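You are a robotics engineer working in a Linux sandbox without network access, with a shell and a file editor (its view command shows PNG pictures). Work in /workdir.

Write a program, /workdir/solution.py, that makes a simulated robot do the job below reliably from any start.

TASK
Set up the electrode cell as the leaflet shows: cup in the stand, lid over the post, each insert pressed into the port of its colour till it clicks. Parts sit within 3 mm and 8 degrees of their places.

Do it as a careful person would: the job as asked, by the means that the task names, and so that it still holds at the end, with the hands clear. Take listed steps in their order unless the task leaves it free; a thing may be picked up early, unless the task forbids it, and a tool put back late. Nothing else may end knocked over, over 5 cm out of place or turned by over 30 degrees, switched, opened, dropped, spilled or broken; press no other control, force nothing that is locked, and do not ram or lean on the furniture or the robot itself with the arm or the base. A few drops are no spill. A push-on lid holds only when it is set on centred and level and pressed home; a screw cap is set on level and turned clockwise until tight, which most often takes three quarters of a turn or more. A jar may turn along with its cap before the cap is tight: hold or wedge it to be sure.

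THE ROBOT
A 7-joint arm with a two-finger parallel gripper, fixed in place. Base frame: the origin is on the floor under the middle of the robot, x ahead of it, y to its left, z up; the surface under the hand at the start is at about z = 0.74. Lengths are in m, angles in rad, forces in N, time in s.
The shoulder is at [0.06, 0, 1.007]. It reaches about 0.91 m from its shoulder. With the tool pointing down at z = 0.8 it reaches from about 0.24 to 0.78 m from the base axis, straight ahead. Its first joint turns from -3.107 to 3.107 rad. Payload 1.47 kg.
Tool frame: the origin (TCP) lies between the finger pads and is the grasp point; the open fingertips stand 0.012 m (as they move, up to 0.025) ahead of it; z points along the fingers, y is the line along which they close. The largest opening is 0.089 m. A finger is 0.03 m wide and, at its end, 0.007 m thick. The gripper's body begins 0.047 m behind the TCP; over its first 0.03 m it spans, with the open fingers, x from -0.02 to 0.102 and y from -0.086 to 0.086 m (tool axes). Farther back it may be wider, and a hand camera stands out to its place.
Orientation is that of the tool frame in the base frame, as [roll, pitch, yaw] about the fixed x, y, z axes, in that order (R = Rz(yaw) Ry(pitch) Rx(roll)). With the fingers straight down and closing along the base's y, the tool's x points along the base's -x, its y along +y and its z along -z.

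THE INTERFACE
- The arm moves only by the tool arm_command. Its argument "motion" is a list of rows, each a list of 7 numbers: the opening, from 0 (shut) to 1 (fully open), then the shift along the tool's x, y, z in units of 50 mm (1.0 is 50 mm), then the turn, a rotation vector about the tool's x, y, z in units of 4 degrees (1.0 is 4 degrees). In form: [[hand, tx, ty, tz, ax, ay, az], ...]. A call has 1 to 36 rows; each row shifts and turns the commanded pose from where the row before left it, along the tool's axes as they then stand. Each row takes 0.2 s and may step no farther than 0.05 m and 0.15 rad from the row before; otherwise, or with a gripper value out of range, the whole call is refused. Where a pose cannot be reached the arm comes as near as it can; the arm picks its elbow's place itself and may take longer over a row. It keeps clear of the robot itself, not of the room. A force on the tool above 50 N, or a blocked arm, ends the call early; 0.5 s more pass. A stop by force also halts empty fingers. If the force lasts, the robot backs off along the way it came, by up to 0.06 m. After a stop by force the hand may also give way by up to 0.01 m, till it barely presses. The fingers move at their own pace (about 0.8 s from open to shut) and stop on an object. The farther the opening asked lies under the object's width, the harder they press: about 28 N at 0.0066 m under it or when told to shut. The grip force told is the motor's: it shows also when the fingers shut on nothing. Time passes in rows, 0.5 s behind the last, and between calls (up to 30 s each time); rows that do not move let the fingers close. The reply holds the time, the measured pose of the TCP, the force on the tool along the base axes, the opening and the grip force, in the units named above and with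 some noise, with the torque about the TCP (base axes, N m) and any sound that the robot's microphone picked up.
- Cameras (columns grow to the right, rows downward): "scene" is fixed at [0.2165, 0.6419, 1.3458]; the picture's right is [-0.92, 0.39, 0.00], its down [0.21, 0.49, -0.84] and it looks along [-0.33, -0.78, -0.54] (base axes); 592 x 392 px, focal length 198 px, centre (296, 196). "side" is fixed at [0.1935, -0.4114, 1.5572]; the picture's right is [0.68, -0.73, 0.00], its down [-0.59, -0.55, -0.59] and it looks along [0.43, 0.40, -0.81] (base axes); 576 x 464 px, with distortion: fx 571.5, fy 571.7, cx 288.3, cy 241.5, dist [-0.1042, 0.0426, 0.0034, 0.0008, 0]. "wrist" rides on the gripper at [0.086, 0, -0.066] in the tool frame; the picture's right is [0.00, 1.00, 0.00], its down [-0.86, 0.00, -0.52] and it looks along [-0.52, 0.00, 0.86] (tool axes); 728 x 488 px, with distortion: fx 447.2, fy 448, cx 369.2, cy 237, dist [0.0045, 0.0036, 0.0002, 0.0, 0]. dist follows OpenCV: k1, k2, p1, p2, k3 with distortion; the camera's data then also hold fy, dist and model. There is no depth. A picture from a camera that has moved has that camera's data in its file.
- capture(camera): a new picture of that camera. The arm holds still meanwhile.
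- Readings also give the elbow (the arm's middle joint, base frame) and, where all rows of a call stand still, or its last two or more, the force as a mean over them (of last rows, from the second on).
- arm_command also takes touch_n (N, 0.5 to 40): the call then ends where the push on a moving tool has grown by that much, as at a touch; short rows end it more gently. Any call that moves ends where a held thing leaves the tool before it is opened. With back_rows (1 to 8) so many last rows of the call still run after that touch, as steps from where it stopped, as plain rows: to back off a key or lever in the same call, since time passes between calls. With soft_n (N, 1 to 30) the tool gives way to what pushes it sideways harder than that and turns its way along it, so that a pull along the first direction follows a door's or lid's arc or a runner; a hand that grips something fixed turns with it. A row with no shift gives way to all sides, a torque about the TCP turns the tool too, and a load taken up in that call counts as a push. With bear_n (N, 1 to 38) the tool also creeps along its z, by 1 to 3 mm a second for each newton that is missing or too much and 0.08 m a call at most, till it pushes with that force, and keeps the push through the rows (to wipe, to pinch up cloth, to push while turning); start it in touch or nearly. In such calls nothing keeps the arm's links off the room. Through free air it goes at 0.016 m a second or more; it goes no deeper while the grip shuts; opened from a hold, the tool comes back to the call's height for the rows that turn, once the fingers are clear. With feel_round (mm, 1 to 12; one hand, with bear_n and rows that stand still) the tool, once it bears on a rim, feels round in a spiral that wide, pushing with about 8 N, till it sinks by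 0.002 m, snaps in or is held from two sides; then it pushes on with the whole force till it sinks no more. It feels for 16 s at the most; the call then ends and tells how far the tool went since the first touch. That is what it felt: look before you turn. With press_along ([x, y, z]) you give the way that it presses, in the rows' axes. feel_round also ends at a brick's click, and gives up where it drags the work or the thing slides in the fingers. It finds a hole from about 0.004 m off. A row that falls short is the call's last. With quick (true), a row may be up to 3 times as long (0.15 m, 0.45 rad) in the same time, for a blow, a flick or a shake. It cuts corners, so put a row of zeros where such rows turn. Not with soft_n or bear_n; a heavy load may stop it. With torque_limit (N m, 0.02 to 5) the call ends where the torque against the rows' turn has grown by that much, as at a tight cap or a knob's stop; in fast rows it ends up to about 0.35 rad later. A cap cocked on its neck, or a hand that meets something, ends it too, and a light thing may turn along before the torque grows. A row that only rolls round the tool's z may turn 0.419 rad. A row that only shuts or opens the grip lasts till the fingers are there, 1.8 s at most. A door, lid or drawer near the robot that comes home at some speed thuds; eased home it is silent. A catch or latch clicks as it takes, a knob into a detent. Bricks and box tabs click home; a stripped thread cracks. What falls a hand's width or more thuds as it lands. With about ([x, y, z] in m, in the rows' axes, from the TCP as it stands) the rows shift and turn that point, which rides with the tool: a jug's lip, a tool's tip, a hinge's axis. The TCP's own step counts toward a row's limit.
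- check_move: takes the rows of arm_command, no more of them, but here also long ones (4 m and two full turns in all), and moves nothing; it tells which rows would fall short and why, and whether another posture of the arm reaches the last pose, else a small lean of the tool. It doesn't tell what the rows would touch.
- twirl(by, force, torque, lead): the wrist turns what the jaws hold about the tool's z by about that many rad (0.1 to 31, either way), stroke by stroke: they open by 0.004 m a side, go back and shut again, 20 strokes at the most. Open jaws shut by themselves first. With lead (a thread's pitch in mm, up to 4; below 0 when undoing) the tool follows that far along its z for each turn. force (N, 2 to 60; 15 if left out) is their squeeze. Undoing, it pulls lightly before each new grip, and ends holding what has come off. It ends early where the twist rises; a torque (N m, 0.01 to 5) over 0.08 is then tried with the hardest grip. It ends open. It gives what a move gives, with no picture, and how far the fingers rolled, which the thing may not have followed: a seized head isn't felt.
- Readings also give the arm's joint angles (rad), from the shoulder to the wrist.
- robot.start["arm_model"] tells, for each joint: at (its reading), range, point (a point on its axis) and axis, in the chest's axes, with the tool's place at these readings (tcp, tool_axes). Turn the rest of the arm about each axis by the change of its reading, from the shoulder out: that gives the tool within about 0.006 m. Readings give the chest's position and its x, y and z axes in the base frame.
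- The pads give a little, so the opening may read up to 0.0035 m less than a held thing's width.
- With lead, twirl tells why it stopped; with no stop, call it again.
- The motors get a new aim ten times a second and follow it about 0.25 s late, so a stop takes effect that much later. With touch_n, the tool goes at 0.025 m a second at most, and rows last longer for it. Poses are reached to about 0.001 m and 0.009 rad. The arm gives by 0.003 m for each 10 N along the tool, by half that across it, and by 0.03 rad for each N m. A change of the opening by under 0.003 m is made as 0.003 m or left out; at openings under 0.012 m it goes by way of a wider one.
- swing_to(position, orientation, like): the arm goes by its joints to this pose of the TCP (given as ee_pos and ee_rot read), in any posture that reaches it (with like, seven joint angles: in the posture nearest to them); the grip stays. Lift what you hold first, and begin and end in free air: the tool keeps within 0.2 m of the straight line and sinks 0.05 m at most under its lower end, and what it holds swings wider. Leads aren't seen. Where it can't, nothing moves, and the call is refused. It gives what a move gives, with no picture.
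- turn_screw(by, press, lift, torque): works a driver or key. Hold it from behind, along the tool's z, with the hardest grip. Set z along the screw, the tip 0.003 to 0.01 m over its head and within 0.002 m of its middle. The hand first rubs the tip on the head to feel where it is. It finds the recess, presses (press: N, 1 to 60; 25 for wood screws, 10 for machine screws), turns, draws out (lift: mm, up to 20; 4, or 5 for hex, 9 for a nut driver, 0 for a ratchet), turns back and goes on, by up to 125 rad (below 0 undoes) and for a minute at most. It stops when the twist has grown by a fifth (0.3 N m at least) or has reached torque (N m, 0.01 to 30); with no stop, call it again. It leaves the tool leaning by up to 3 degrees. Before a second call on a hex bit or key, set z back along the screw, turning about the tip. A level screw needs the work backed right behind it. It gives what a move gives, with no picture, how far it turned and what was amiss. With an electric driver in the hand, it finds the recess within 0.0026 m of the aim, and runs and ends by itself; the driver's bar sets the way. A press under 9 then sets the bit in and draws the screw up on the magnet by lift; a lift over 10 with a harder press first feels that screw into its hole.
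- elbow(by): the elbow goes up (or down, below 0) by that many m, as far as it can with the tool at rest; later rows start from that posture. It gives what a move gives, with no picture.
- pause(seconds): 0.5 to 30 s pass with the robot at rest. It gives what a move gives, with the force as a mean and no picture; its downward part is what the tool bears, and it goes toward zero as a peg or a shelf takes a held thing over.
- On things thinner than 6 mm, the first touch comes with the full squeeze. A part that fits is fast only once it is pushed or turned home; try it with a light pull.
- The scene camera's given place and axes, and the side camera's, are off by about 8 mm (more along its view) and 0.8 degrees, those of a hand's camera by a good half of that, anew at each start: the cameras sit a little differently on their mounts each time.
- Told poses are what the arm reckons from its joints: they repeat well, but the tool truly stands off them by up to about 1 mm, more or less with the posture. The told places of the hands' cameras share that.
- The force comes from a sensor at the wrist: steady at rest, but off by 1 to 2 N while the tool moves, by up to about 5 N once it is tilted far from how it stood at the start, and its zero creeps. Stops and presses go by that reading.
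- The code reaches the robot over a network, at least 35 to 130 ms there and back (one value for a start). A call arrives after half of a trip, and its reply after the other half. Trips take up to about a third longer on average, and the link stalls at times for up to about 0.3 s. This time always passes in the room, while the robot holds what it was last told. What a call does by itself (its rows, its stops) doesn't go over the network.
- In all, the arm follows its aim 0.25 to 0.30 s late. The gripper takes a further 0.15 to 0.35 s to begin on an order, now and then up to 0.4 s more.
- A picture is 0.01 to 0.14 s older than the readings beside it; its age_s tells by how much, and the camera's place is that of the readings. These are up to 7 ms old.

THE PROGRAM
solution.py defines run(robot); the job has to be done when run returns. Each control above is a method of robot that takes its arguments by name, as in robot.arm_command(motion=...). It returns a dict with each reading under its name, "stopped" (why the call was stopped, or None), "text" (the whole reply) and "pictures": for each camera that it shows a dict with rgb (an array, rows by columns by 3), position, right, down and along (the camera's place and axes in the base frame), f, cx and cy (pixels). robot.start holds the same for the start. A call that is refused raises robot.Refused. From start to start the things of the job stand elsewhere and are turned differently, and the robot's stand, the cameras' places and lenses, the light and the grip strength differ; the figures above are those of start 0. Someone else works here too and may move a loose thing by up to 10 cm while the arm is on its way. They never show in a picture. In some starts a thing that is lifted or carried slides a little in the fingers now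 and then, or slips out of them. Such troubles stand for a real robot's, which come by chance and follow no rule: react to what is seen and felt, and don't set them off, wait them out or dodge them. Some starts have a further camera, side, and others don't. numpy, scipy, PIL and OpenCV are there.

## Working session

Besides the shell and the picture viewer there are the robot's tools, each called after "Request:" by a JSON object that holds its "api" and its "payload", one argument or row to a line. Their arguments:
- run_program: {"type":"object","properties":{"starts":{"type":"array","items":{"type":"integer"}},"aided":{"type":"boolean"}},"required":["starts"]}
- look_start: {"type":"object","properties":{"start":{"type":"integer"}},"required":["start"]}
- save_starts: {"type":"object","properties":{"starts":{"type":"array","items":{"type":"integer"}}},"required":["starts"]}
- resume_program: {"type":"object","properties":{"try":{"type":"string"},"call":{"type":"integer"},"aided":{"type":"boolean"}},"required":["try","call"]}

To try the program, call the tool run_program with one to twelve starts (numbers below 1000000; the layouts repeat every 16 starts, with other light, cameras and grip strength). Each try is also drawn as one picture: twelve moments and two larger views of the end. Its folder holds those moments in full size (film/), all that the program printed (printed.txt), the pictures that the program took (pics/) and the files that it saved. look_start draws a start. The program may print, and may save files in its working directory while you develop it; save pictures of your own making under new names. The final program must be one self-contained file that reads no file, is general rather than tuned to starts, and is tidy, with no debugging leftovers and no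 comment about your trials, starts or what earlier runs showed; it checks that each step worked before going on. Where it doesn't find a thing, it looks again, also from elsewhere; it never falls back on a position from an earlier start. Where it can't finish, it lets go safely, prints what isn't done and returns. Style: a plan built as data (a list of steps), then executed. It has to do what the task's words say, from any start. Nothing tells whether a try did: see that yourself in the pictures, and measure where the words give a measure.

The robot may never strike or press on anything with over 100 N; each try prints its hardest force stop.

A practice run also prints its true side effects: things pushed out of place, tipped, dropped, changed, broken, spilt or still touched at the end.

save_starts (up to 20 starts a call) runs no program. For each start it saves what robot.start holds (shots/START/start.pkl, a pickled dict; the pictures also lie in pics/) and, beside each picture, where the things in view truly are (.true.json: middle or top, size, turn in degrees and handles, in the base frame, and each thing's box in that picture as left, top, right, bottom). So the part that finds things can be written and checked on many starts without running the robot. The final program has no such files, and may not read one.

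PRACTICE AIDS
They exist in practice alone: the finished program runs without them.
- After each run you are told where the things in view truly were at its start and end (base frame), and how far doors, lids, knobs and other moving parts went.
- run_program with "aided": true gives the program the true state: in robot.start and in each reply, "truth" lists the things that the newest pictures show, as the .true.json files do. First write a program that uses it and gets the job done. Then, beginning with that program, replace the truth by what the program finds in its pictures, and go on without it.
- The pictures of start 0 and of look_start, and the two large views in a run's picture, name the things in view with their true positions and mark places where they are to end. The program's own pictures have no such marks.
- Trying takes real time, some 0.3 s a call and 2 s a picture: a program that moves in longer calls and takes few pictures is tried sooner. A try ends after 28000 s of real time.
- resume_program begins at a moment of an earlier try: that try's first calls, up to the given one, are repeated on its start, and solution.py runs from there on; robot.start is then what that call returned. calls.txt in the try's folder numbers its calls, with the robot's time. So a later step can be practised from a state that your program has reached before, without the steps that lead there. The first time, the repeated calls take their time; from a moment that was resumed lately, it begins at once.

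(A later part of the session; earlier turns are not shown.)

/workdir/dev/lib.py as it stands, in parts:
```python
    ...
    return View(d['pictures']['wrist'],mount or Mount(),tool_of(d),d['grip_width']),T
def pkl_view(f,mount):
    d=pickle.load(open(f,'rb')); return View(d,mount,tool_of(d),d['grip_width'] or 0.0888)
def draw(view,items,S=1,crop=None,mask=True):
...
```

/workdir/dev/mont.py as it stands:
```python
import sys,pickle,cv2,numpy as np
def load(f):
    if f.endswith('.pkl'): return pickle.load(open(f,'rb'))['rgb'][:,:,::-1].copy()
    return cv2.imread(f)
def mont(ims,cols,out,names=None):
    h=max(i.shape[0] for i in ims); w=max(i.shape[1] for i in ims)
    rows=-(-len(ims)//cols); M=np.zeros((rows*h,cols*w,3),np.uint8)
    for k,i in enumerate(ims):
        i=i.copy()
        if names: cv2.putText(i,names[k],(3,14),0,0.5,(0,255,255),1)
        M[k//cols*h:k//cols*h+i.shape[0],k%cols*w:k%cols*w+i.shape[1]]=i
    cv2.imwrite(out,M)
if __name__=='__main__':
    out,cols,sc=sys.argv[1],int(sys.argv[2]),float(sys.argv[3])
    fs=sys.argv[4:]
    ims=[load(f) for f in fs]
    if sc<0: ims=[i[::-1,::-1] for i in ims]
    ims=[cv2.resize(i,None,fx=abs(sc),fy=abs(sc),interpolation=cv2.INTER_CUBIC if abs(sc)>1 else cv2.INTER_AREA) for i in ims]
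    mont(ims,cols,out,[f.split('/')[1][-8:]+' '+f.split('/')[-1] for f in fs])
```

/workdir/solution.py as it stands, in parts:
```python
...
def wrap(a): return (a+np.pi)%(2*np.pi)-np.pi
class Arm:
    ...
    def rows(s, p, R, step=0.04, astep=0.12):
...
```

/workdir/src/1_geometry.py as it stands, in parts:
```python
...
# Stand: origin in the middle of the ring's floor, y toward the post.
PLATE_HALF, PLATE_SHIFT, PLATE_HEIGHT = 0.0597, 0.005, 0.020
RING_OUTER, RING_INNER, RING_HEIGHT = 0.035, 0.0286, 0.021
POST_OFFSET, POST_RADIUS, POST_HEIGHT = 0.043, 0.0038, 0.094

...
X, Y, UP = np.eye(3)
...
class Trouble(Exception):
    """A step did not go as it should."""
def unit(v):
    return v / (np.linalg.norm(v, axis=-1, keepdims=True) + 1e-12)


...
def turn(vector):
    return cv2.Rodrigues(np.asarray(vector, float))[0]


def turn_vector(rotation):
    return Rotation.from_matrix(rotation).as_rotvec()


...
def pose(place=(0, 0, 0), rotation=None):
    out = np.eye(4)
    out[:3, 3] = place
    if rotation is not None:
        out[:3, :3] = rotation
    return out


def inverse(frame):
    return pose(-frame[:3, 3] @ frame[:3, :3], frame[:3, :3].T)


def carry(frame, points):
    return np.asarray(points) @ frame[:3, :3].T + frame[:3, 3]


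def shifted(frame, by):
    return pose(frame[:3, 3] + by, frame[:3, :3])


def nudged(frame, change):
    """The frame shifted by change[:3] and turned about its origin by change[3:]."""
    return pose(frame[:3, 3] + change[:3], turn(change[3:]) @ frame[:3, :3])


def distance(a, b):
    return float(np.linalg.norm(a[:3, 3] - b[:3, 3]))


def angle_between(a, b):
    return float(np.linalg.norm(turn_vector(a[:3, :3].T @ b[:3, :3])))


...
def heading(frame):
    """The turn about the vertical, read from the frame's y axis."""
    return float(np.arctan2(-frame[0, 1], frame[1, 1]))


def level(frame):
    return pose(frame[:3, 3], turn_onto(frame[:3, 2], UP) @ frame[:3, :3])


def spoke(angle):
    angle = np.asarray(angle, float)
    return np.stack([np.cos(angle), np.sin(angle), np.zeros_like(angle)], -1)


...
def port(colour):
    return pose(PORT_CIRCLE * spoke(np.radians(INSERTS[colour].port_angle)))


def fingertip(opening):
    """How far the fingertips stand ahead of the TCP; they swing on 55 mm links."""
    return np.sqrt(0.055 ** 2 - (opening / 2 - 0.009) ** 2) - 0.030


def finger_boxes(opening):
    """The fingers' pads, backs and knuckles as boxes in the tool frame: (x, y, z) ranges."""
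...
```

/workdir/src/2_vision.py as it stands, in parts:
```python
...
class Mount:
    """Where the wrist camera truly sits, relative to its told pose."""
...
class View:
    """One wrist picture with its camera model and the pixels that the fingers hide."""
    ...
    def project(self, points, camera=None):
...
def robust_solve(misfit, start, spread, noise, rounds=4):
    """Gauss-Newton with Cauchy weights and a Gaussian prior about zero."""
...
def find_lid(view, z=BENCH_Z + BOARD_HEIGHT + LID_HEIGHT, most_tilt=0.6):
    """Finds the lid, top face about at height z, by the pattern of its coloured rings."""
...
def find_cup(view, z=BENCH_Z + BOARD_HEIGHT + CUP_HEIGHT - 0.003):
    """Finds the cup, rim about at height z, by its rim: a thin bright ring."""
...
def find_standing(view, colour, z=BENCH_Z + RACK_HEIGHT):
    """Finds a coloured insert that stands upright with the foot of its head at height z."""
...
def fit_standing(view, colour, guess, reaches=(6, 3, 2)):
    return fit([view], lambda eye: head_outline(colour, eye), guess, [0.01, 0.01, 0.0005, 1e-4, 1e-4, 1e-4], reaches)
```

View /workdir/dev/a.png

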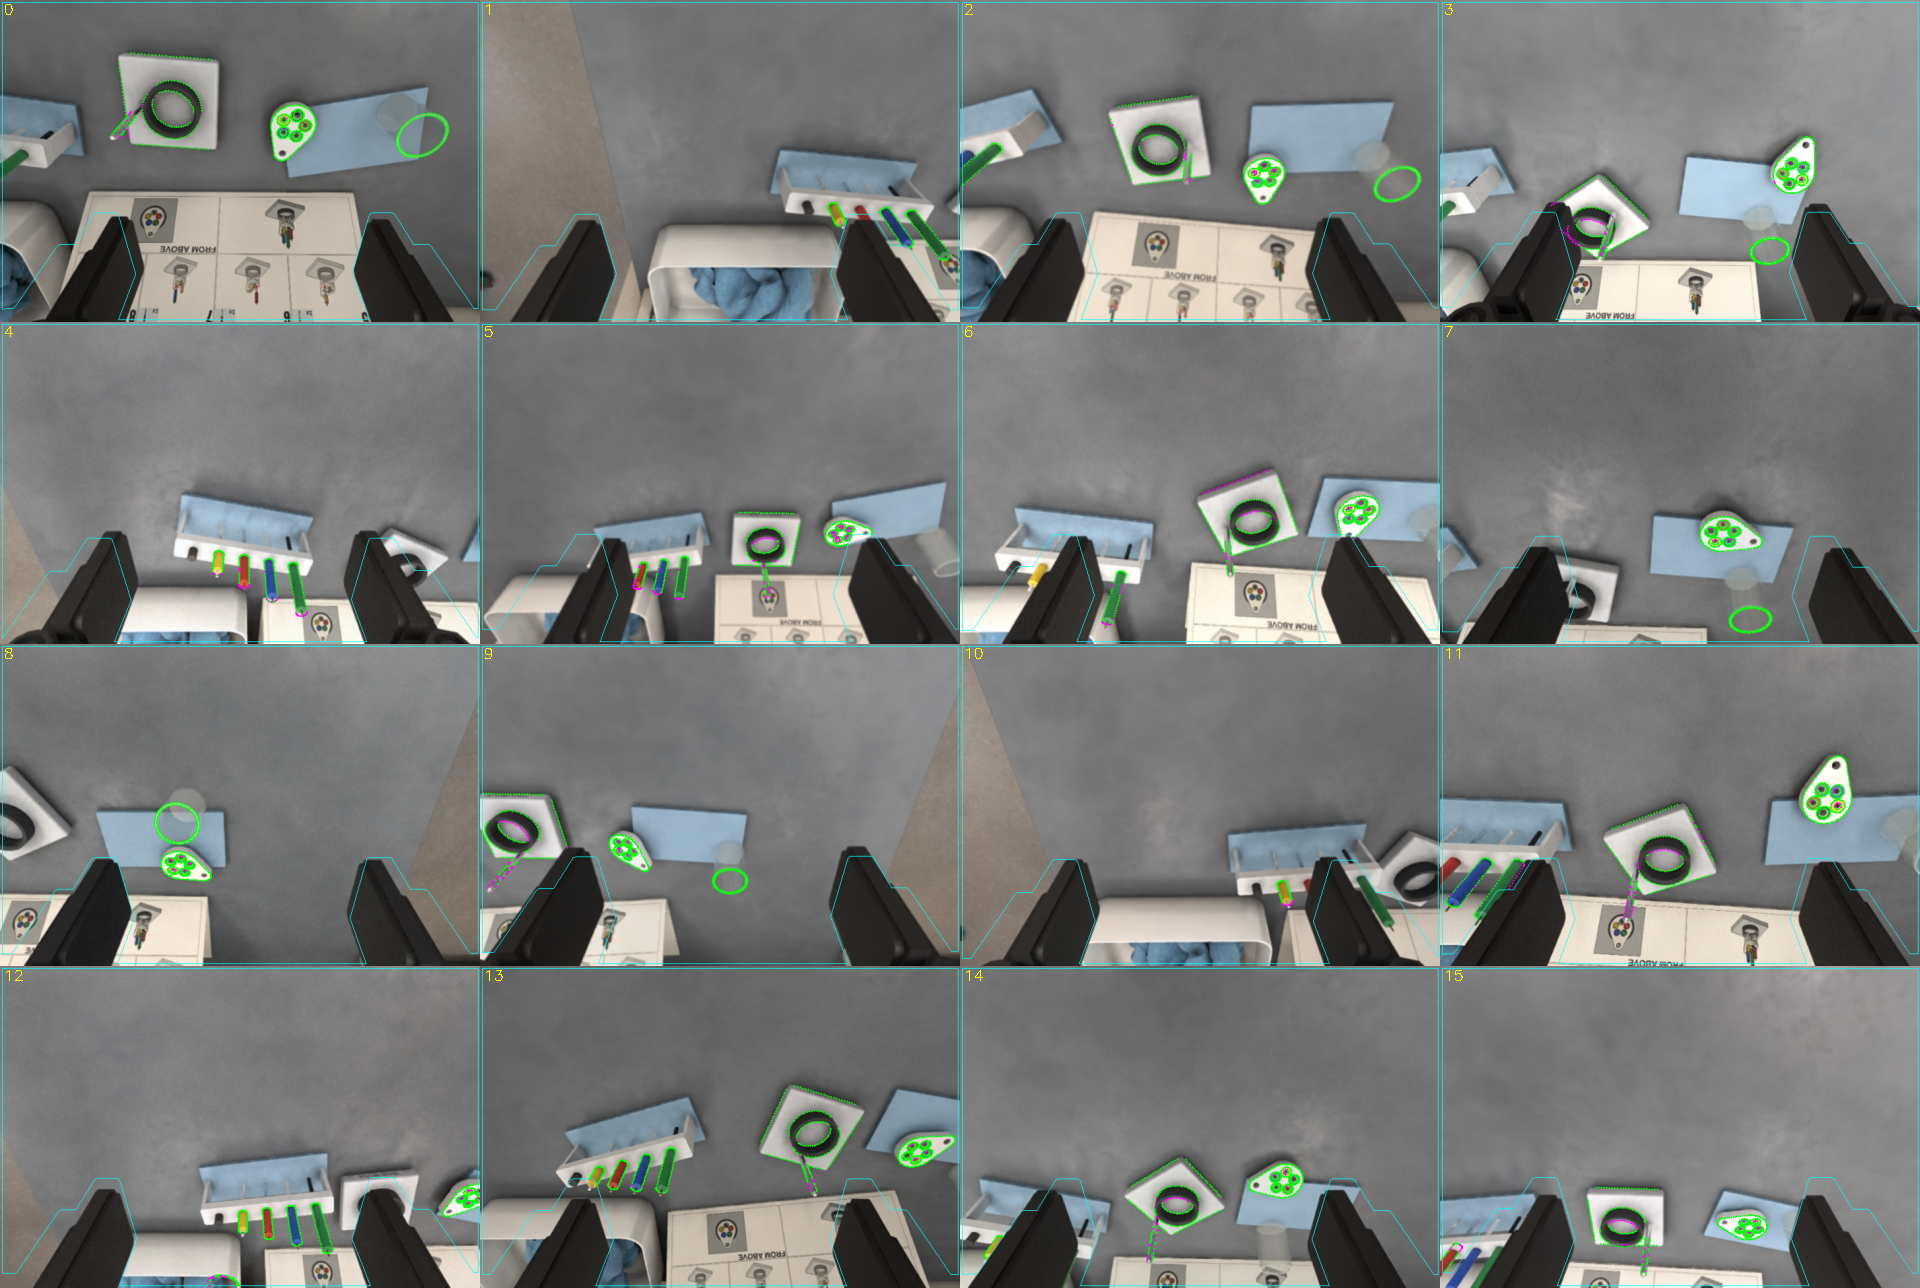

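```bash
cd /workdir; cat > src/3_arm.py <<'EOF'

# ---------------------------------------------------------------- the arm

FULL_OPENING = 0.0888
UPPER_ARM, FOREARM, FOREARM_SKEW = 0.2977, 0.3512, 0.2225
WRIST_BACK, WRIST_ASIDE, ROLL_LIMIT = 0.247, 0.076, 3.054


def tool_pose(reading):
    return pose(reading["ee_pos"], Rotation.from_euler("xyz", reading["ee_rot"]).as_matrix())


def hand_axes(yaw, lean=0.0):
    """Fingers down, the camera's side toward yaw, the fingertips leaning that way by lean."""
    return turn(yaw * UP) @ turn(-lean * Y) @ np.diag([1.0, -1.0, -1.0])


class Arm:
    """Moves the tool to poses in the base frame and keeps the latest readings."""

    def __init__(self, robot):
        self.robot, self.reading, self.mount = robot, robot.start, Mount()
        self.shoulder = np.add(robot.start["chest position"], robot.start["arm_model"]["point"][0])
        self.aim, self.hand, self.sounds = self.tool, self.opening / FULL_OPENING, ""
        self.first_view = View(robot.start["pictures"]["wrist"], self.mount, self.tool, self.opening)
        self.camera_seat = inverse(self.tool) @ self.first_view.told

    @property
    def tool(self):
        return tool_pose(self.reading)

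    @property
    def opening(self):
        return self.reading["grip_width"]

    @property
    def force(self):
        return np.array(self.reading.get("mean force", self.reading["force"]), float)

    def bearing(self, point):
        return float(np.arctan2(*(point - self.shoulder)[1::-1]))

    def posture(self, tool):
        """With the elbow up: how much farther the arm could stretch, and the last joint's angle."""
        along = tool[:3, 2]
        flange = tool[:3, 3] - WRIST_BACK * along - self.shoulder
        forearm = flange
        for _ in range(2):
            aside = unit(forearm - (forearm @ along) * along)
            wrist = flange - WRIST_ASIDE * aside
            span = np.linalg.norm(wrist)
            cosine = (span ** 2 + FOREARM ** 2 - UPPER_ARM ** 2) / (2 * span * FOREARM)
            dip = np.arccos(np.clip(cosine, -1, 1)) - FOREARM_SKEW
            forearm = turn(dip * unit(np.cross(UP, wrist))) @ wrist
        return UPPER_ARM + FOREARM - span, np.arctan2(np.cross(aside, tool[:3, 0]) @ along, aside @ tool[:3, 0])

    def strain(self, tool):
        """0 for an easy pose, rising toward the limits of stretch and roll, 1 or more beyond them."""
        spare, roll = self.posture(tool)
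        return max((0.03 - spare) / 0.024, (abs(roll) - 2.3) / 0.5, 0.0)

    def rows_to(self, target, step):
        """Rows along the straight line, turning the way round that the last joint allows."""
        start = self.aim
        roll_now = self.reading["joint angles"][6]
        roll_then = np.clip(self.posture(target)[1] + wrap(roll_now - self.posture(start)[1]) / 2, -np.pi, np.pi)
        wanted = roll_now - roll_then + self.bearing(target[:3, 3]) - self.bearing(start[:3, 3])
        yaw = wanted + wrap(heading(target) - heading(start) - wanted)
        rest = turn_vector(start[:3, :3].T @ turn(-yaw * UP) @ target[:3, :3])
        shift = target[:3, 3] - start[:3, 3]
        count = max(1, int(np.ceil(max(np.linalg.norm(shift) / step, (abs(yaw) + np.linalg.norm(rest)) / 0.13))))
        axes = [turn(yaw * UP * i / count) @ start[:3, :3] @ turn(rest * i / count) for i in range(count + 1)]
        return [[self.hand, *(shift @ a / count / 0.05), *(turn_vector(a.T @ b) / np.radians(4))]
                for a, b in zip(axes, axes[1:])]

    def still(self, count):
        return [[self.hand, 0, 0, 0, 0, 0, 0]] * count

    def send(self, rows, **options):
        """Runs the rows; tells why they were stopped, if they were."""
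        for first in range(0, len(rows), 36):
            motion = [[float(v) for v in row] for row in rows[first:first + 36]]
            self.reading = self.robot.arm_command(motion=motion, **options)
            self.sounds += " ".join(line for line in self.reading["text"].splitlines() if "click" in line)
            if self.reading["stopped"] or "out of reach" in self.reading["text"]:
                self.aim = self.tool
                return self.reading["stopped"] or "out of reach"
        return None

    def move(self, target, step=0.04, **options):
        """Moves in a straight line; tells why it did not arrive, if it did not."""
        stop = self.send(self.rows_to(target, step) + self.still(1), **options)
        if stop is None and (distance(self.tool, target) > 0.02 or angle_between(self.tool, target) > 0.08):
            stop = "fell short"
        self.aim = self.tool if stop else target
        return stop

    def go(self, target, step=0.04):
        """Moves through free air; it is trouble not to arrive."""
        stop = self.move(target, step)
        if stop and "force" not in stop:
            stop = self.move(target, step)
        if stop or distance(self.tool, target) > 0.005:
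            self.aim = self.tool
            raise Trouble(f"the hand did not get to its place ({stop})")

    def feel_to(self, target, force, step=0.004):
        """Moves slowly; tells whether it met something on the way."""
        return self.move(target, step, touch_n=force) is not None

    def grip(self, opening):
        self.hand = float(np.clip(opening / FULL_OPENING, 0, 1))
        self.send(self.still(2))

    def look(self):
        return View(self.robot.capture(camera="wrist")["pictures"]["wrist"], self.mount, self.tool, self.opening)

    def viewpoint(self, point, yaw, lean, range_):
        """The tool pose that shows the point in mid-picture, tipped toward the robot if reach asks it."""
        axes, pivot = hand_axes(yaw, lean), spoke(self.bearing(point) - np.pi / 2)
        focus = carry(self.camera_seat, np.array([0, -0.08, 1]) * range_)
        options = [turn(tip * pivot) @ axes for tip in np.arange(0, 0.7, 0.05)]
        options = [pose(point - rotation @ focus, rotation) for rotation in options]
        return next((tool for tool in options if self.posture(tool)[0] > 0.02), options[-1])


def hand_boxes(opening):
    tip = fingertip(opening)
    links = ((-0.02, 0.02), (-opening / 2 - 0.042, opening / 2 + 0.042), (-0.05, tip - 0.05))
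    body, camera = ((-0.04, 0.04), (-0.086, 0.086), (-0.2, -0.047)), ((0, 0.104), (-0.045, 0.045), (-0.2, -0.047))
    sides = [(links[0], span, links[2]) for span in ((links[1][0], -opening / 2), (opening / 2, links[1][1]))]
    return np.array(finger_boxes(opening) + sides + [body, camera])


def clearance(tool, boxes, points):
    """The least distance from the hand to any of these points."""
    if not len(points):
        return 1.0
    local = carry(inverse(tool), points)[:, None]
    outside = np.maximum(boxes[:, :, 0] - local, local - boxes[:, :, 1])
    return float((np.linalg.norm(np.maximum(outside, 0), axis=2) + np.minimum(outside.max(2), 0)).min())


def lowest(tool, boxes):
    """The height of the hand's lowest corner."""
    return float(tool[2, 3] + (boxes * tool[2, :3, None]).min(2).sum(1).min())

EOF
cat > src/4_job.py <<'EOF'

# ---------------------------------------------------------------- the job

class Job:
    def __init__(self, robot):
        self.arm = Arm(robot)
        self.where = {}

    def travel(self, target, height=0.97):
        arm = self.arm
        here = arm.aim
        if here[2, 3] < height - 0.01: arm.go(shifted(here, (height - here[2, 3]) * UP))
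        if target[2, 3] < height - 0.01: arm.go(shifted(target, (height - target[2, 3]) * UP))
        arm.go(target)

    def spot(self, view):
        for name, finder in [("lid", find_lid), ("cup", find_cup), ("stand", find_stand)] + [(c, lambda v, c=c: find_standing(v, c)) for c in COLOURS]:
            s = finder(view)
            if s and s.support > 0.75:
                self.where[name] = s.frame
                note("seen", name, s)

    def survey(self):
        arm = self.arm
        for y in ([-0.2, 0.07, 0.33] if arm.tool[1, 3] < 0 else [0.33, 0.07, -0.2]):
            p = np.array([0.62, y, BENCH_Z])
            arm.go(arm.viewpoint(p, arm.bearing(p), 0.35, 0.38))
            self.spot(arm.look())

    def calibrate(self):
        arm = self.arm
        p = self.where["lid"][:3, 3]
        views, lids = [], []
        for yaw, lean, range_ in [(0, 0.45, 0.34), (1.3, 0, 0.24), (2.5, -0.15, 0.26), (0, 0.1, 0.22), (-1.3, 0.3, 0.24), (-2.5, 0, 0.24)]:
            arm.go(arm.viewpoint(p, arm.bearing(p) + yaw, lean, range_))
            view = arm.look()
            s = find_lid(view)
            note("cal", "lid", s)
            if s:
                views.append(view); lids.append(s.frame)
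        calibrate(arm.mount, views, lids)
        note("mount", "", Sighting(arm.mount.offset, 0, 0))
        s = fit(views, lid_outline, find_lid(views[-1]).frame, FREE, (3, 2), arm.mount)
        note("mount", "", Sighting(arm.mount.offset, 0, 0))
        note("lid", "", s)
        self.where["lid"] = s.frame


def calibrate(mount, views, lids):
    marks = np.array([port(c)[:3, 3] for c in INSERTS] + [POST_OFFSET * Y])
    pixels = [view.project(carry(lid, marks)) for view, lid in zip(views, lids)]
    offset = mount.offset

    def misfit(v):
        seat = offset @ nudged(np.eye(4), v[6:])
        return np.concatenate([(view.project(carry(nudged(lids[-1], v[:6]), marks), view.told @ seat) - seen).ravel()
                               for view, seen in zip(views, pixels)])
    value = np.zeros(12)
    for noise in (20, 5, 1):
        value = robust_solve(misfit, value, np.concatenate([FREE, [0.008] * 3 + [0.015] * 3]), noise)
    mount.offset = offset @ nudged(np.eye(4), value[6:])


def run(robot):
    job = Job(robot); arm = job.arm
    job.survey(); job.calibrate()
    for name, finder in [("stand", find_stand)]:
        p = job.where[name][:3, 3]
        arm.go(arm.viewpoint(p, arm.bearing(p), 0.2, 0.3)); s = finder(arm.look()); note(name, "", s); job.where[name] = s.frame
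    stand = job.where["stand"]
    sy = heading(stand) + np.pi / 2

    def approach(name, finder, grasp):
        for hover in (0.1, 0.05, 0.05):
            g = grasp(job.where[name]); 
            (job.travel if hover > 0.06 else arm.go)(shifted(g, -hover * g[:3, 2]))
            s = finder(arm.look()); note(name, "hover", s)
            if s is None:
                p = job.where[name][:3, 3]; job.travel(arm.viewpoint(p, arm.bearing(p), 0.4, 0.34)); s = finder(arm.look()); note(name, "again", s)
            moved = distance(s.frame, job.where[name]); job.where[name] = s.frame
            if moved > 0.01: return approach(name, finder, grasp)
            if hover < 0.06: break
        return grasp(job.where[name])

    g = approach("cup", find_cup, lambda f: f @ pose(rotation=hand_axes(arm.bearing(f[:3, 3]) + 1.5 - heading(f))))
    arm.grip(0.07); arm.feel_to(g, 5); arm.grip(0.045); arm.go(shifted(arm.aim, 0.1 * UP))
    v = arm.look(); s = fit([v], cup_outline, arm.tool @ inverse(g) @ job.where["cup"], [.02, .02, .02, .3, .3, 1e-4]); hold = inverse(arm.tool) @ s.frame; note("hold", "cup", s._replace(frame=hold))
    t = pose(stand[:3, 3] + CUP_HEIGHT * UP, hand_axes(sy) @ hold[:3, :3]); t = level(t) @ inverse(hold)
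    job.travel(shifted(t, 0.03 * UP), 0.95); arm.look()
    arm.feel_to(shifted(t, -0.01 * UP), 4, 0.002); note("cup gap", arm.tool[2, 3] - t[2, 3]); arm.grip(0.068); arm.go(shifted(arm.aim, 0.08 * UP))
    v = arm.look(); note("cup", "in", find_cup(v, 0.83)); note("stand", "", fit([v], stand_outline, stand, UPRIGHT))

    g = approach("lid", find_lid, lambda f: min((f @ pose((fingertip(0.058) - 0.010) * UP, hand_axes(a)) for a in (np.pi / 2, -np.pi / 2)), key=lambda t: abs(abs(arm.posture(t)[1]) - 2)))
    arm.grip(0.068); arm.feel_to(g, 5); arm.grip(0.048); arm.go(shifted(arm.aim, 0.12 * UP))
    v = arm.look(); s = fit([v], lid_outline, arm.tool @ inverse(g) @ job.where["lid"], FREE); hold = inverse(arm.tool) @ s.frame; note("hold", "lid", s._replace(frame=hold))
    t = shifted(stand, 0.082 * UP) @ inverse(hold)
    job.travel(shifted(t, 0.035 * UP), 0.92); arm.look()
    arm.feel_to(shifted(t, -0.01 * UP), 4, 0.002); note("lid gap", arm.tool[2, 3] - t[2, 3])
    for k in range(6):
        arm.move(shifted(arm.aim, -0.001 * UP)); note("lid gap", arm.tool[2, 3] - t[2, 3], arm.force)
        if arm.force[2] > 15: break
    arm.move(shifted(arm.aim, 0.003 * UP))
    arm.grip(0.07); arm.go(shifted(arm.aim, 0.06 * UP))
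    s = find_lid(arm.look(), 0.842); note("lid", "on", s); lid = s.frame

    e = unit(job.where["yellow"][:3, 3] - job.where["green"][:3, 3])
    job.where["black"] = shifted(job.where["yellow"], e * RACK_PITCH)
    ry = np.arctan2(e[1], e[0])
    for colour, part in INSERTS.items():
        up = part.head - 0.012 + fingertip(0.013)
        arm.grip(0.03)
        g = approach(colour, lambda v: fit_standing(v, colour, job.where[colour], (10, 6, 3, 2)), lambda f: pose(f[:3, 3] + up * UP, hand_axes(ry)))
        arm.grip(0.022); arm.feel_to(g, 5); arm.grip(0.005); arm.go(shifted(arm.aim, (part.stem + 0.04) * UP), 0.01); arm.look()
        t = pose((lid @ port(colour))[:3, 3] + up * UP, hand_axes(sy + np.pi / 2))
        job.travel(shifted(t, (part.stem + 0.005) * UP), 0.92 + up + part.stem); arm.look()
        arm.feel_to(shifted(t, -0.01 * UP), 3, 0.003); note("gap", arm.tool[2, 3] - t[2, 3])
        for k in range(14):
            stop = arm.move(shifted(arm.aim, -0.001 * UP)); note("gap", arm.tool[2, 3] - t[2, 3], arm.force, arm.sounds)
            if arm.force[2] > 35 or stop: break
        arm.move(shifted(arm.aim, 0.0003 * arm.force[2] * UP)); arm.sounds = ""
        arm.look(); arm.grip(0.018); arm.go(shifted(arm.aim, 0.06 * UP))
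    arm.grip(0.088); arm.look()
EOF
cat > src/9_dev.py <<'EOF'


# ---- dev only
import pickle as _pickle, traceback as _tb
_LOG = []
_N = [0]
def _fmt(a):
    if isinstance(a, Sighting):
        f = a.frame
        return f"[{f[0,3]*1000:.1f} {f[1,3]*1000:.1f} {f[2,3]*1000:.1f}] h{np.degrees(heading(f)):.1f} z[{f[0,2]:.3f} {f[1,2]:.3f}] s{a.support:.2f}/{a.count}"
    if isinstance(a, np.ndarray) and a.shape == (4, 4): return _fmt(Sighting(a, 0, 0))[:-8]
    if isinstance(a, np.ndarray): return str(np.round(a, 4))
    if isinstance(a, float): return f"{a:.4f}"
    return str(a)
def note(*a): print(f"#{_N[0]}", *[_fmt(x) for x in a])
_KNOWN = ('stopped', 'text', 't', 'ee_pos', 'ee_rot', 'force', 'torque', 'grip_width', 'finger_force', 'joint angles', 'elbow', "joints allow a turn about the tool's z of", 'chest position', 'chest axes', 'truth', 'pictures', 'stops so far', 'mean force', 'taken')
class _Spy:
    def __init__(s, robot): s._r = robot; s.start = robot.start; s.Refused = robot.Refused
    def __getattr__(s, name):
        f = getattr(s._r, name)
        def call(**kw):
            r = f(**kw); _N[0] += 1
            _LOG.append((name, kw, {k: v for k, v in r.items() if k != 'pictures'}))
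            if name != 'capture' and 'ee_pos' in r:
                extra = {k: str(v)[:90] for k, v in r.items() if k not in _KNOWN}
                print(f"  .{_N[0]} t{r['t']} {name[:5]} {len(kw.get('motion', []))} {[f'{k}={v}' for k, v in kw.items() if k != 'motion'] or ''} p{r['ee_pos']} F{r.get('mean force', r['force'])} w{r['grip_width']} g{r['finger_force']} j7 {r['joint angles'][6]} {extra or ''}")
            return r
        return call
_look = Arm.look
def _look2(self):
    r = self.robot.capture(camera="wrist")
    d = dict(r["pictures"]["wrist"]); d.update(ee_pos=self.reading['ee_pos'], ee_rot=self.reading['ee_rot'], grip_width=self.opening, mount=self.mount.offset, truth=r.get('truth'))
    d['rgb'] = cv2.imencode('.png', d['rgb'])[1]
    _pickle.dump(d, open(f"v{_N[0]:03d}.pkl", "wb"))
    return View(r["pictures"]["wrist"], self.mount, self.tool, self.opening)
Arm.look = _look2
_run = run
def run(robot):
    try: _run(_Spy(robot))
    finally: _pickle.dump(_LOG, open("log.pkl", "wb"))
    print("\n".join(["."] * 1 + ["_" * 2900]))
EOF
cat > dev/build.sh <<'EOF'
cd /workdir; cat src/[1-9]_*.py > solution.py; python3 -m py_compile solution.py
EOF
python3 - <<'EOF'
s=open('dev/lib.py').read()
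s=s.replace("""def pkl_view(f,mount):
    d=pickle.load(open(f,'rb')); return""","""def note(*a): pass
def pkl_view(f,mount=None):
    d=pickle.load(open(f,'rb'))
    if d['rgb'].ndim<3: d['rgb']=cv2.imdecode(d['rgb'],1)
    if mount is None: mount=Mount(); mount.offset=d['mount']
    return""")
open('dev/lib.py','w').write(s)
s=open('dev/mont.py').read()
s=s.replace("if f.endswith('.pkl'): return pickle.load(open(f,'rb'))['rgb'][:,:,::-1].copy()","""if f.endswith('.pkl'):
        a=pickle.load(open(f,'rb'))['rgb']
        return (cv2.imdecode(a,1) if a.ndim<3 else a)[:,:,::-1].copy()""")
open('dev/mont.py','w').write(s)
EOF
sh dev/build.sh; cat > dev/t_post.py <<'EOF'
from lib import *
class R: pass
for s in range(16):
    r=R(); r.start=pickle.load(open(f'shots/{s}/start.pkl','rb')); a=Arm(r); print(s,np.round(a.posture(a.tool),3),r.start['joint angles'][6], end=' | ')
print(a.posture(pose([0.735,0.07,1.0],hand_axes(1.57))))
EOF
python3 dev/t_post.py
```

```text
0 [ 0.17  -2.982] -2.618 | 1 [0.142 2.368] 2.374 | 2 [ 0.189 -2.684] -2.583 | 3 [ 0.216 -2.953] -2.471 | 4 [0.213 2.612] 2.58 | 5 [0.223 2.858] 2.142 | 6 [ 0.248 -3.057] -2.466 | 7 [ 0.194 -2.322] -2.323 | 8 [ 0.158 -2.37 ] -2.37 | 9 [ 0.128 -2.336] -2.335 | 10 [0.222 2.604] 2.573 | 11 [ 0.237 -2.835] -2.548 | 12 [0.207 2.795] 2.704 | 13 [0.242 2.777] 2.251 | 14 [ 0.246 -2.915] -2.356 | 15 [ 0.283 -2.71 ] -2.424 | (np.float64(0.00011754589022583417), np.float64(-1.4666808725939613))
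```

Request:
{"api": "run_program", "payload": {
  "starts": [0]
}}

```text
start 0: the program crashed; ended at 121 s after 74 calls; force stops 0; side effects: none; picture: runs/005_start0/film.png
truly, at the start (base frame, m): cell stand middle [0.562, -0.027, 0.797], turned 176.0 degrees; glass cell cup middle [0.573, 0.269, 0.783], turned 103.0 degrees; cell lid middle [0.598, 0.128, 0.757], turned -105.0 degrees; port stopper middle [0.583, -0.34, 0.816], turned -98.0 degrees; gas inlet tube middle [0.588, -0.304, 0.803], turned -98.0 degrees; counter electrode middle [0.593, -0.269, 0.812], turned -98.0 degrees; reference electrode middle [0.598, -0.233, 0.819], turned -98.0 degrees; working electrode middle [0.602, -0.197, 0.827], turned -98.0 degrees; cell parts board middle [0.61, 0.218, 0.744], turned -79.0 degrees; cell leaflet middle [0.808, 0.031, 0.873], turned -90.0 degrees; electrode holder middle [0.593, -0.269, 0.778], turned -98.0 degrees
truly, at the end (base frame, m): cell stand middle [0.562, -0.027, 0.797], turned 176.0 degrees; glass cell cup middle [0.563, -0.022, 0.797], turned -97.0 degrees; cell lid middle [0.562, -0.035, 0.834], turned 176.0 degrees; port stopper middle [0.583, -0.34, 0.816], turned -98.0 degrees; gas inlet tube middle [0.588, -0.304, 0.803], turned -98.0 degrees; counter electrode middle [0.593, -0.269, 0.812], turned -98.0 degrees; reference electrode middle [0.598, -0.233, 0.819], turned -98.0 degrees; working electrode middle [0.602, -0.197, 0.827], turned -98.0 degrees; cell leaflet middle [0.808, 0.031, 0.873], turned -90.0 degrees; electrode holder middle [0.593, -0.269, 0.778], turned -98.0 degrees; cell parts board middle [0.61, 0.218, 0.744], turned -79.0 degrees
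 j7 -2.086 
  .56 t97.7 arm_c 14 ['touch_n=5'] p[0.5857, 0.1317, 0.7772] F[0.0, -0.6, -0.1] w0.068 g0.0 j7 -2.047 
  .57 t99.3 arm_c 2  p[0.5857, 0.1317, 0.7774] F[-0.05, -0.6, 0.15] w0.058 g25.1 j7 -2.047 
  .58 t100.7 arm_c 4  p[0.5857, 0.1313, 0.8962] F[-0.2, -0.2, -0.8] w0.058 g24.9 j7 -2.147 
#59 hold lid [-1.7 0.6 11.9] h89.4 z[-0.072 -0.000] s0.84/319
  .60 t101.8 arm_c 2  p[0.5861, 0.1317, 0.9203] F[-0.2, -0.2, -1.2] w0.058 g24.8 j7 -2.162 
  .61 t105.0 arm_c 13  p[0.5621, -0.0207, 0.92] F[-0.1, -0.1, -1.2] w0.058 g24.5 j7 -1.194 
  .62 t106.0 arm_c 2  p[0.562, -0.0201, 0.8871] F[-0.1, 0.1, -0.6] w0.058 g24.8 j7 -1.143 
  .64 t110.4 arm_c 24 ['touch_n=4'] p[0.5624, -0.0203, 0.8545] F[0.3, -0.2, -0.4] w0.058 g24.9 j7 -1.101 {'stopped in row 18': 'the force on the tool changed by as much as was asked; the commanded pose now lies on the '}
#64 lid gap 0.0018
  .65 t111.4 arm_c 2  p[0.5625, -0.0203, 0.8545] F[-0.4, -0.4, 2.1] w0.058 g23.9 j7 -1.101 
#65 lid gap 0.0018 [-0.4 -0.4  2.1]
  .66 t112.4 arm_c 2  p[0.5623, -0.0202, 0.8545] F[0.5, -0.8, 3.5] w0.058 g24.6 j7 -1.1 
#66 lid gap 0.0018 [ 0.5 -0.8  3.5]
  .67 t113.4 arm_c 2  p[0.5629, -0.0201, 0.8545] F[-1.0, -0.3, 5.8] w0.058 g24.9 j7 -1.1 
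#67 lid gap 0.0018 [-1.  -0.3  5.8]
  .68 t114.4 arm_c 2  p[0.5629, -0.0201, 0.8545] F[-0.3, 0.2, 7.3] w0.058 g24.1 j7 -1.1 
#68 lid gap 0.0018 [-0.3  0.2  7.3]
  .69 t115.4 arm_c 2  p[0.5629, -0.0201, 0.8545] F[-1.0, 0.0, 9.3] w0.058 g24.8 j7 -1.1 
#69 lid gap 0.0018 [-1.   0.   9.3]
  .70 t116.4 arm_c 2  p[0.5632, -0.0201, 0.8544] F[-2.0, -0.2, 11.4] w0.058 g24.9 j7 -1.098 
#70 lid gap 0.0017 [-2.  -0.2 11.4]
  .71 t117.4 arm_c 2  p[0.563, -0.02, 0.8544] F[0.4, 0.4, 5.3] w0.058 g24.4 j7 -1.096 
  .72 t119.2 arm_c 2  p[0.5627, -0.0199, 0.8544] F[0.07, -0.17, -0.28] w0.07 g0.1 j7 -1.098 
  .73 t120.4 arm_c 3  p[0.5612, -0.0196, 0.9111] F[0.0, -0.2, -0.4] w0.07 g0.1 j7 -1.171 
#74 lid on [562.8 -22.0 842.2] h176.7 z[0.006 -0.001] s0.99/346
Traceback (most recent call last):
  File "solution.py", line 824, in run
    try: _run(_Spy(robot))
         ~~~~^^^^^^^^^^^^^
  File "solution.py", line 769, in run
    e = unit(job.where["yellow"][:3, 3] - job.where["green"][:3, 3])
                                          ~~~~~~~~~^^^^^^^^^
KeyError: 'green'
```

```bash
cd /workdir; grep -v '^  \.' runs/005_start0/printed.txt | head -40 | cut -c1-200; ls runs/005_start0 | tr '\n' ' '; r=runs/005_start0; python3 dev/mont.py dev/a.png 4 0.65 $(ls $r/v*.pkl | sed -n '1,3p;11,40p')
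```

```text
#2 seen cup [571.2 262.9 811.3] h0.0 z[0.002 0.013] s1.00/144
#4 seen lid [581.9 126.0 758.9] h-105.8 z[0.000 0.012] s1.00/346
#4 seen cup [570.6 263.6 807.8] h0.0 z[0.005 0.014] s1.00/144
#4 seen stand [557.6 -27.9 752.5] h175.5 z[-0.000 0.000] s0.95/187
#6 seen lid [581.3 128.8 755.7] h-105.8 z[0.010 0.008] s0.94/327
#6 seen yellow [583.5 -304.3 814.8] h-0.0 z[0.000 0.000] s0.91/74
#6 seen red [588.5 -269.4 814.8] h-0.0 z[0.000 0.000] s0.81/74
#6 seen blue [593.3 -234.4 815.0] h-0.0 z[0.000 0.000] s0.81/72
#8 cal lid [583.0 125.7 757.7] h-105.8 z[0.001 0.020] s0.99/346
#10 cal lid [589.6 124.9 760.4] h-105.4 z[-0.012 0.005] s1.00/346
#12 cal lid [594.2 132.5 761.2] h-105.3 z[-0.008 -0.012] s0.98/346
#14 cal lid [581.0 126.7 759.4] h-105.4 z[0.002 0.016] s1.00/346
#16 cal lid [579.8 133.7 758.7] h-105.7 z[0.015 -0.000] s1.00/346
#18 cal lid [586.9 139.3 759.9] h-105.5 z[0.008 -0.015] s1.00/346
#18 mount  [-1.2 -1.8 -7.6] h-0.2 z[-0.011 -0.005] s0.00/0
#18 mount  [-1.3 -1.6 -7.9] h-1.0 z[-0.010 -0.005] s0.00/0
#18 lid  [585.7 131.7 765.6] h-104.8 z[0.003 0.000] s0.99/2076
#20 stand  [562.9 -22.1 759.0] h176.8 z[0.000 -0.000] s1.00/217
#23 cup hover [573.3 268.9 816.9] h0.0 z[0.006 0.001] s1.00/144
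#27 cup hover [573.3 269.0 817.0] h0.0 z[0.004 0.002] s1.00/144
#29 cup hover [614.5 226.3 816.5] h0.0 z[0.004 0.002] s0.99/144
#33 cup hover [614.0 226.2 816.7] h0.0 z[0.006 0.001] s1.00/144
#35 cup hover [614.5 226.2 816.7] h0.0 z[0.004 0.001] s0.99/144
#40 hold cup [-0.5 0.7 1.8] h-71.9 z[0.000 -0.002] s1.00/100
#45 cup gap 0.0014
#48 cup in [563.8 -22.7 830.9] h0.0 z[-0.000 -0.001] s0.91/144
#48 stand  [563.4 -21.4 758.6] h176.5 z[-0.000 -0.000] s0.92/222
#52 lid hover [585.7 131.7 765.7] h-104.9 z[0.003 0.002] s1.00/346
#54 lid hover [585.9 131.7 765.6] h-104.9 z[0.003 0.002] s0.99/346
#59 hold lid [-1.7 0.6 11.9] h89.4 z[-0.072 -0.000] s0.84/319
#64 lid gap 0.0018
#65 lid gap 0.0018 [-0.4 -0.4  2.1]
#66 lid gap 0.0018 [ 0.5 -0.8  3.5]
#67 lid gap 0.0018 [-1.  -0.3  5.8]
#68 lid gap 0.0018 [-0.3  0.2  7.3]
#69 lid gap 0.0018 [-1.   0.   9.3]
#70 lid gap 0.0017 [-2.  -0.2 11.4]
#74 lid on [562.8 -22.0 842.2] h176.7 z[0.006 -0.001] s0.99/346
Traceback (most recent call last):
calls.txt film film.png log.pkl pics printed.txt solution.py v002.pkl v004.pkl v006.pkl v008.pkl v010.pkl v012.pkl v014.pkl v016.pkl v018.pkl v020.pkl v023.pkl v027.pkl v029.pkl v033.pkl v035.pkl v040.pkl v044.pkl v048.pkl v052.pkl v054.pkl v059.pkl v063.pkl v074.pkl 
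```

View /workdir/dev/a.png

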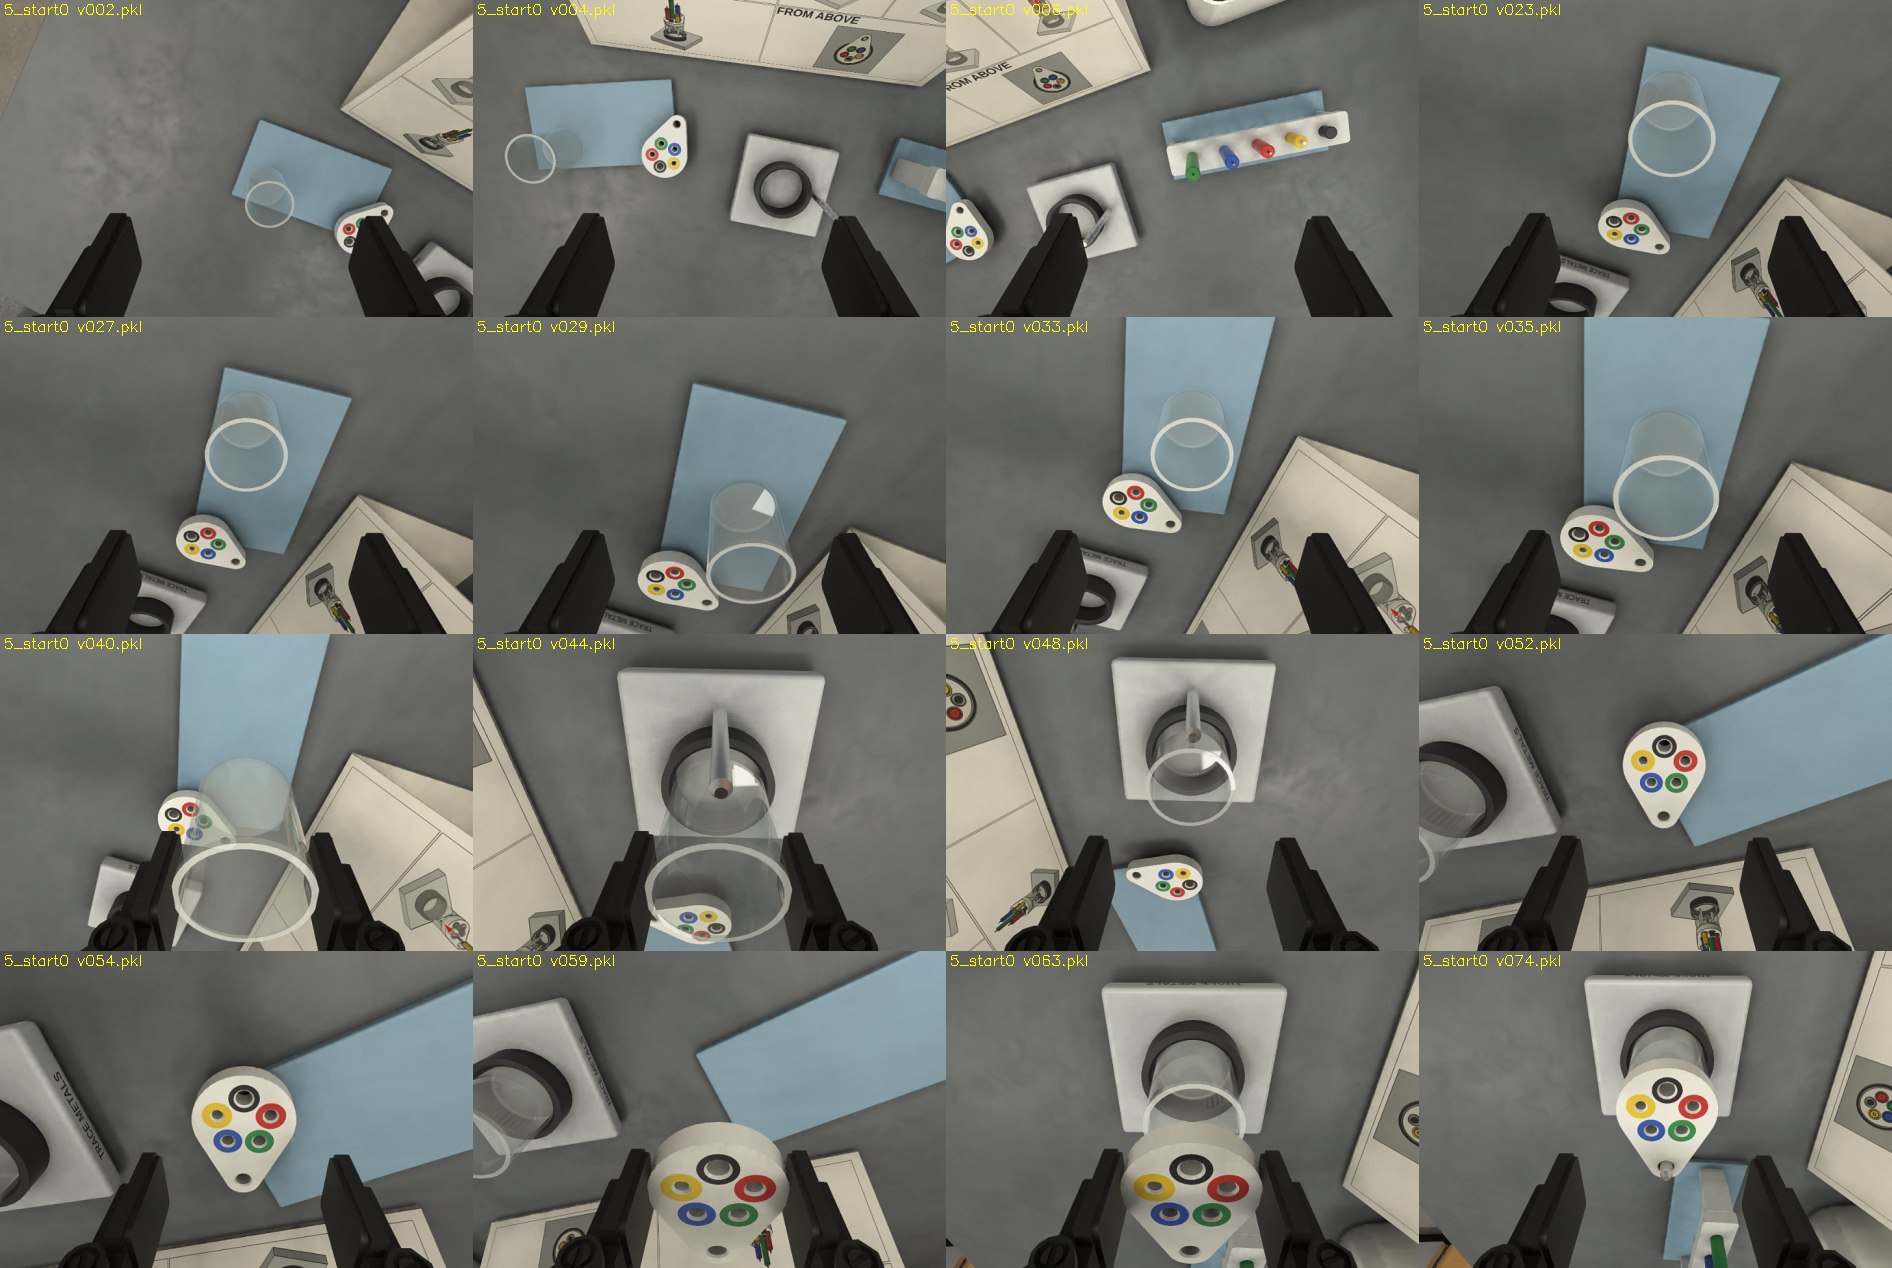

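```bash
cd /workdir; cat > dev/t1.py <<'EOF'
from lib import *
r='runs/005_start0/'; ims=[]
for n in (59,63):
    v=pkl_view(r+f'v{n:03d}.pkl'); g=v.tool@pose((0,0,0.0112),np.diag([1,-1,-1.])@turn(np.pi/2*UP))
    for a in (0,np.pi):
        s=fit([v],lid_outline,g@pose(rotation=turn(a*UP)),FREE); h=inverse(v.tool)@s.frame; print(n,h[:3,3].round(4),h[:3,2].round(3),s.support)
        if s.support>.7: ims.append(draw(v,[(lid_outline,s.frame)],3,True))
mont(ims,2,'dev/a.png')
EOF
python3 dev/t1.py
sed -i 's/0.0597, 0.005, 0.020/0.0597, 0.005, 0.022/; s/0.035, 0.0286, 0.021/0.035, 0.0286, 0.0205/; s/0.043, 0.0038, 0.094/0.043, 0.0038, 0.092/' src/1_geometry.py
sed -i 's/if s and s.support > 0.75/if s and s.support > 0.6/; s/job.where\["yellow"\]\[:3, 3\] - job.where\["green"\]\[:3, 3\])/job.where["yellow"][:3, 3] - job.where["blue"][:3, 3]); job.where["green"] = shifted(job.where["blue"], -e * RACK_PITCH)/' src/4_job.py; sh dev/build.sh
```

```text
59 [-0.0017  0.0006  0.0119] [-0.072 -0.    -0.997] 0.8432601880877743
59 [ 0.0003 -0.0006  0.0114] [ 0.057 -0.001 -0.998] 0.0877742946708464
63 [-0.0009  0.0009  0.0118] [-0.07   0.001 -0.998] 0.9622641509433962
63 [-0.0001 -0.0004  0.0106] [-0.031 -0.009 -0.999] 0.10094637223974763
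```

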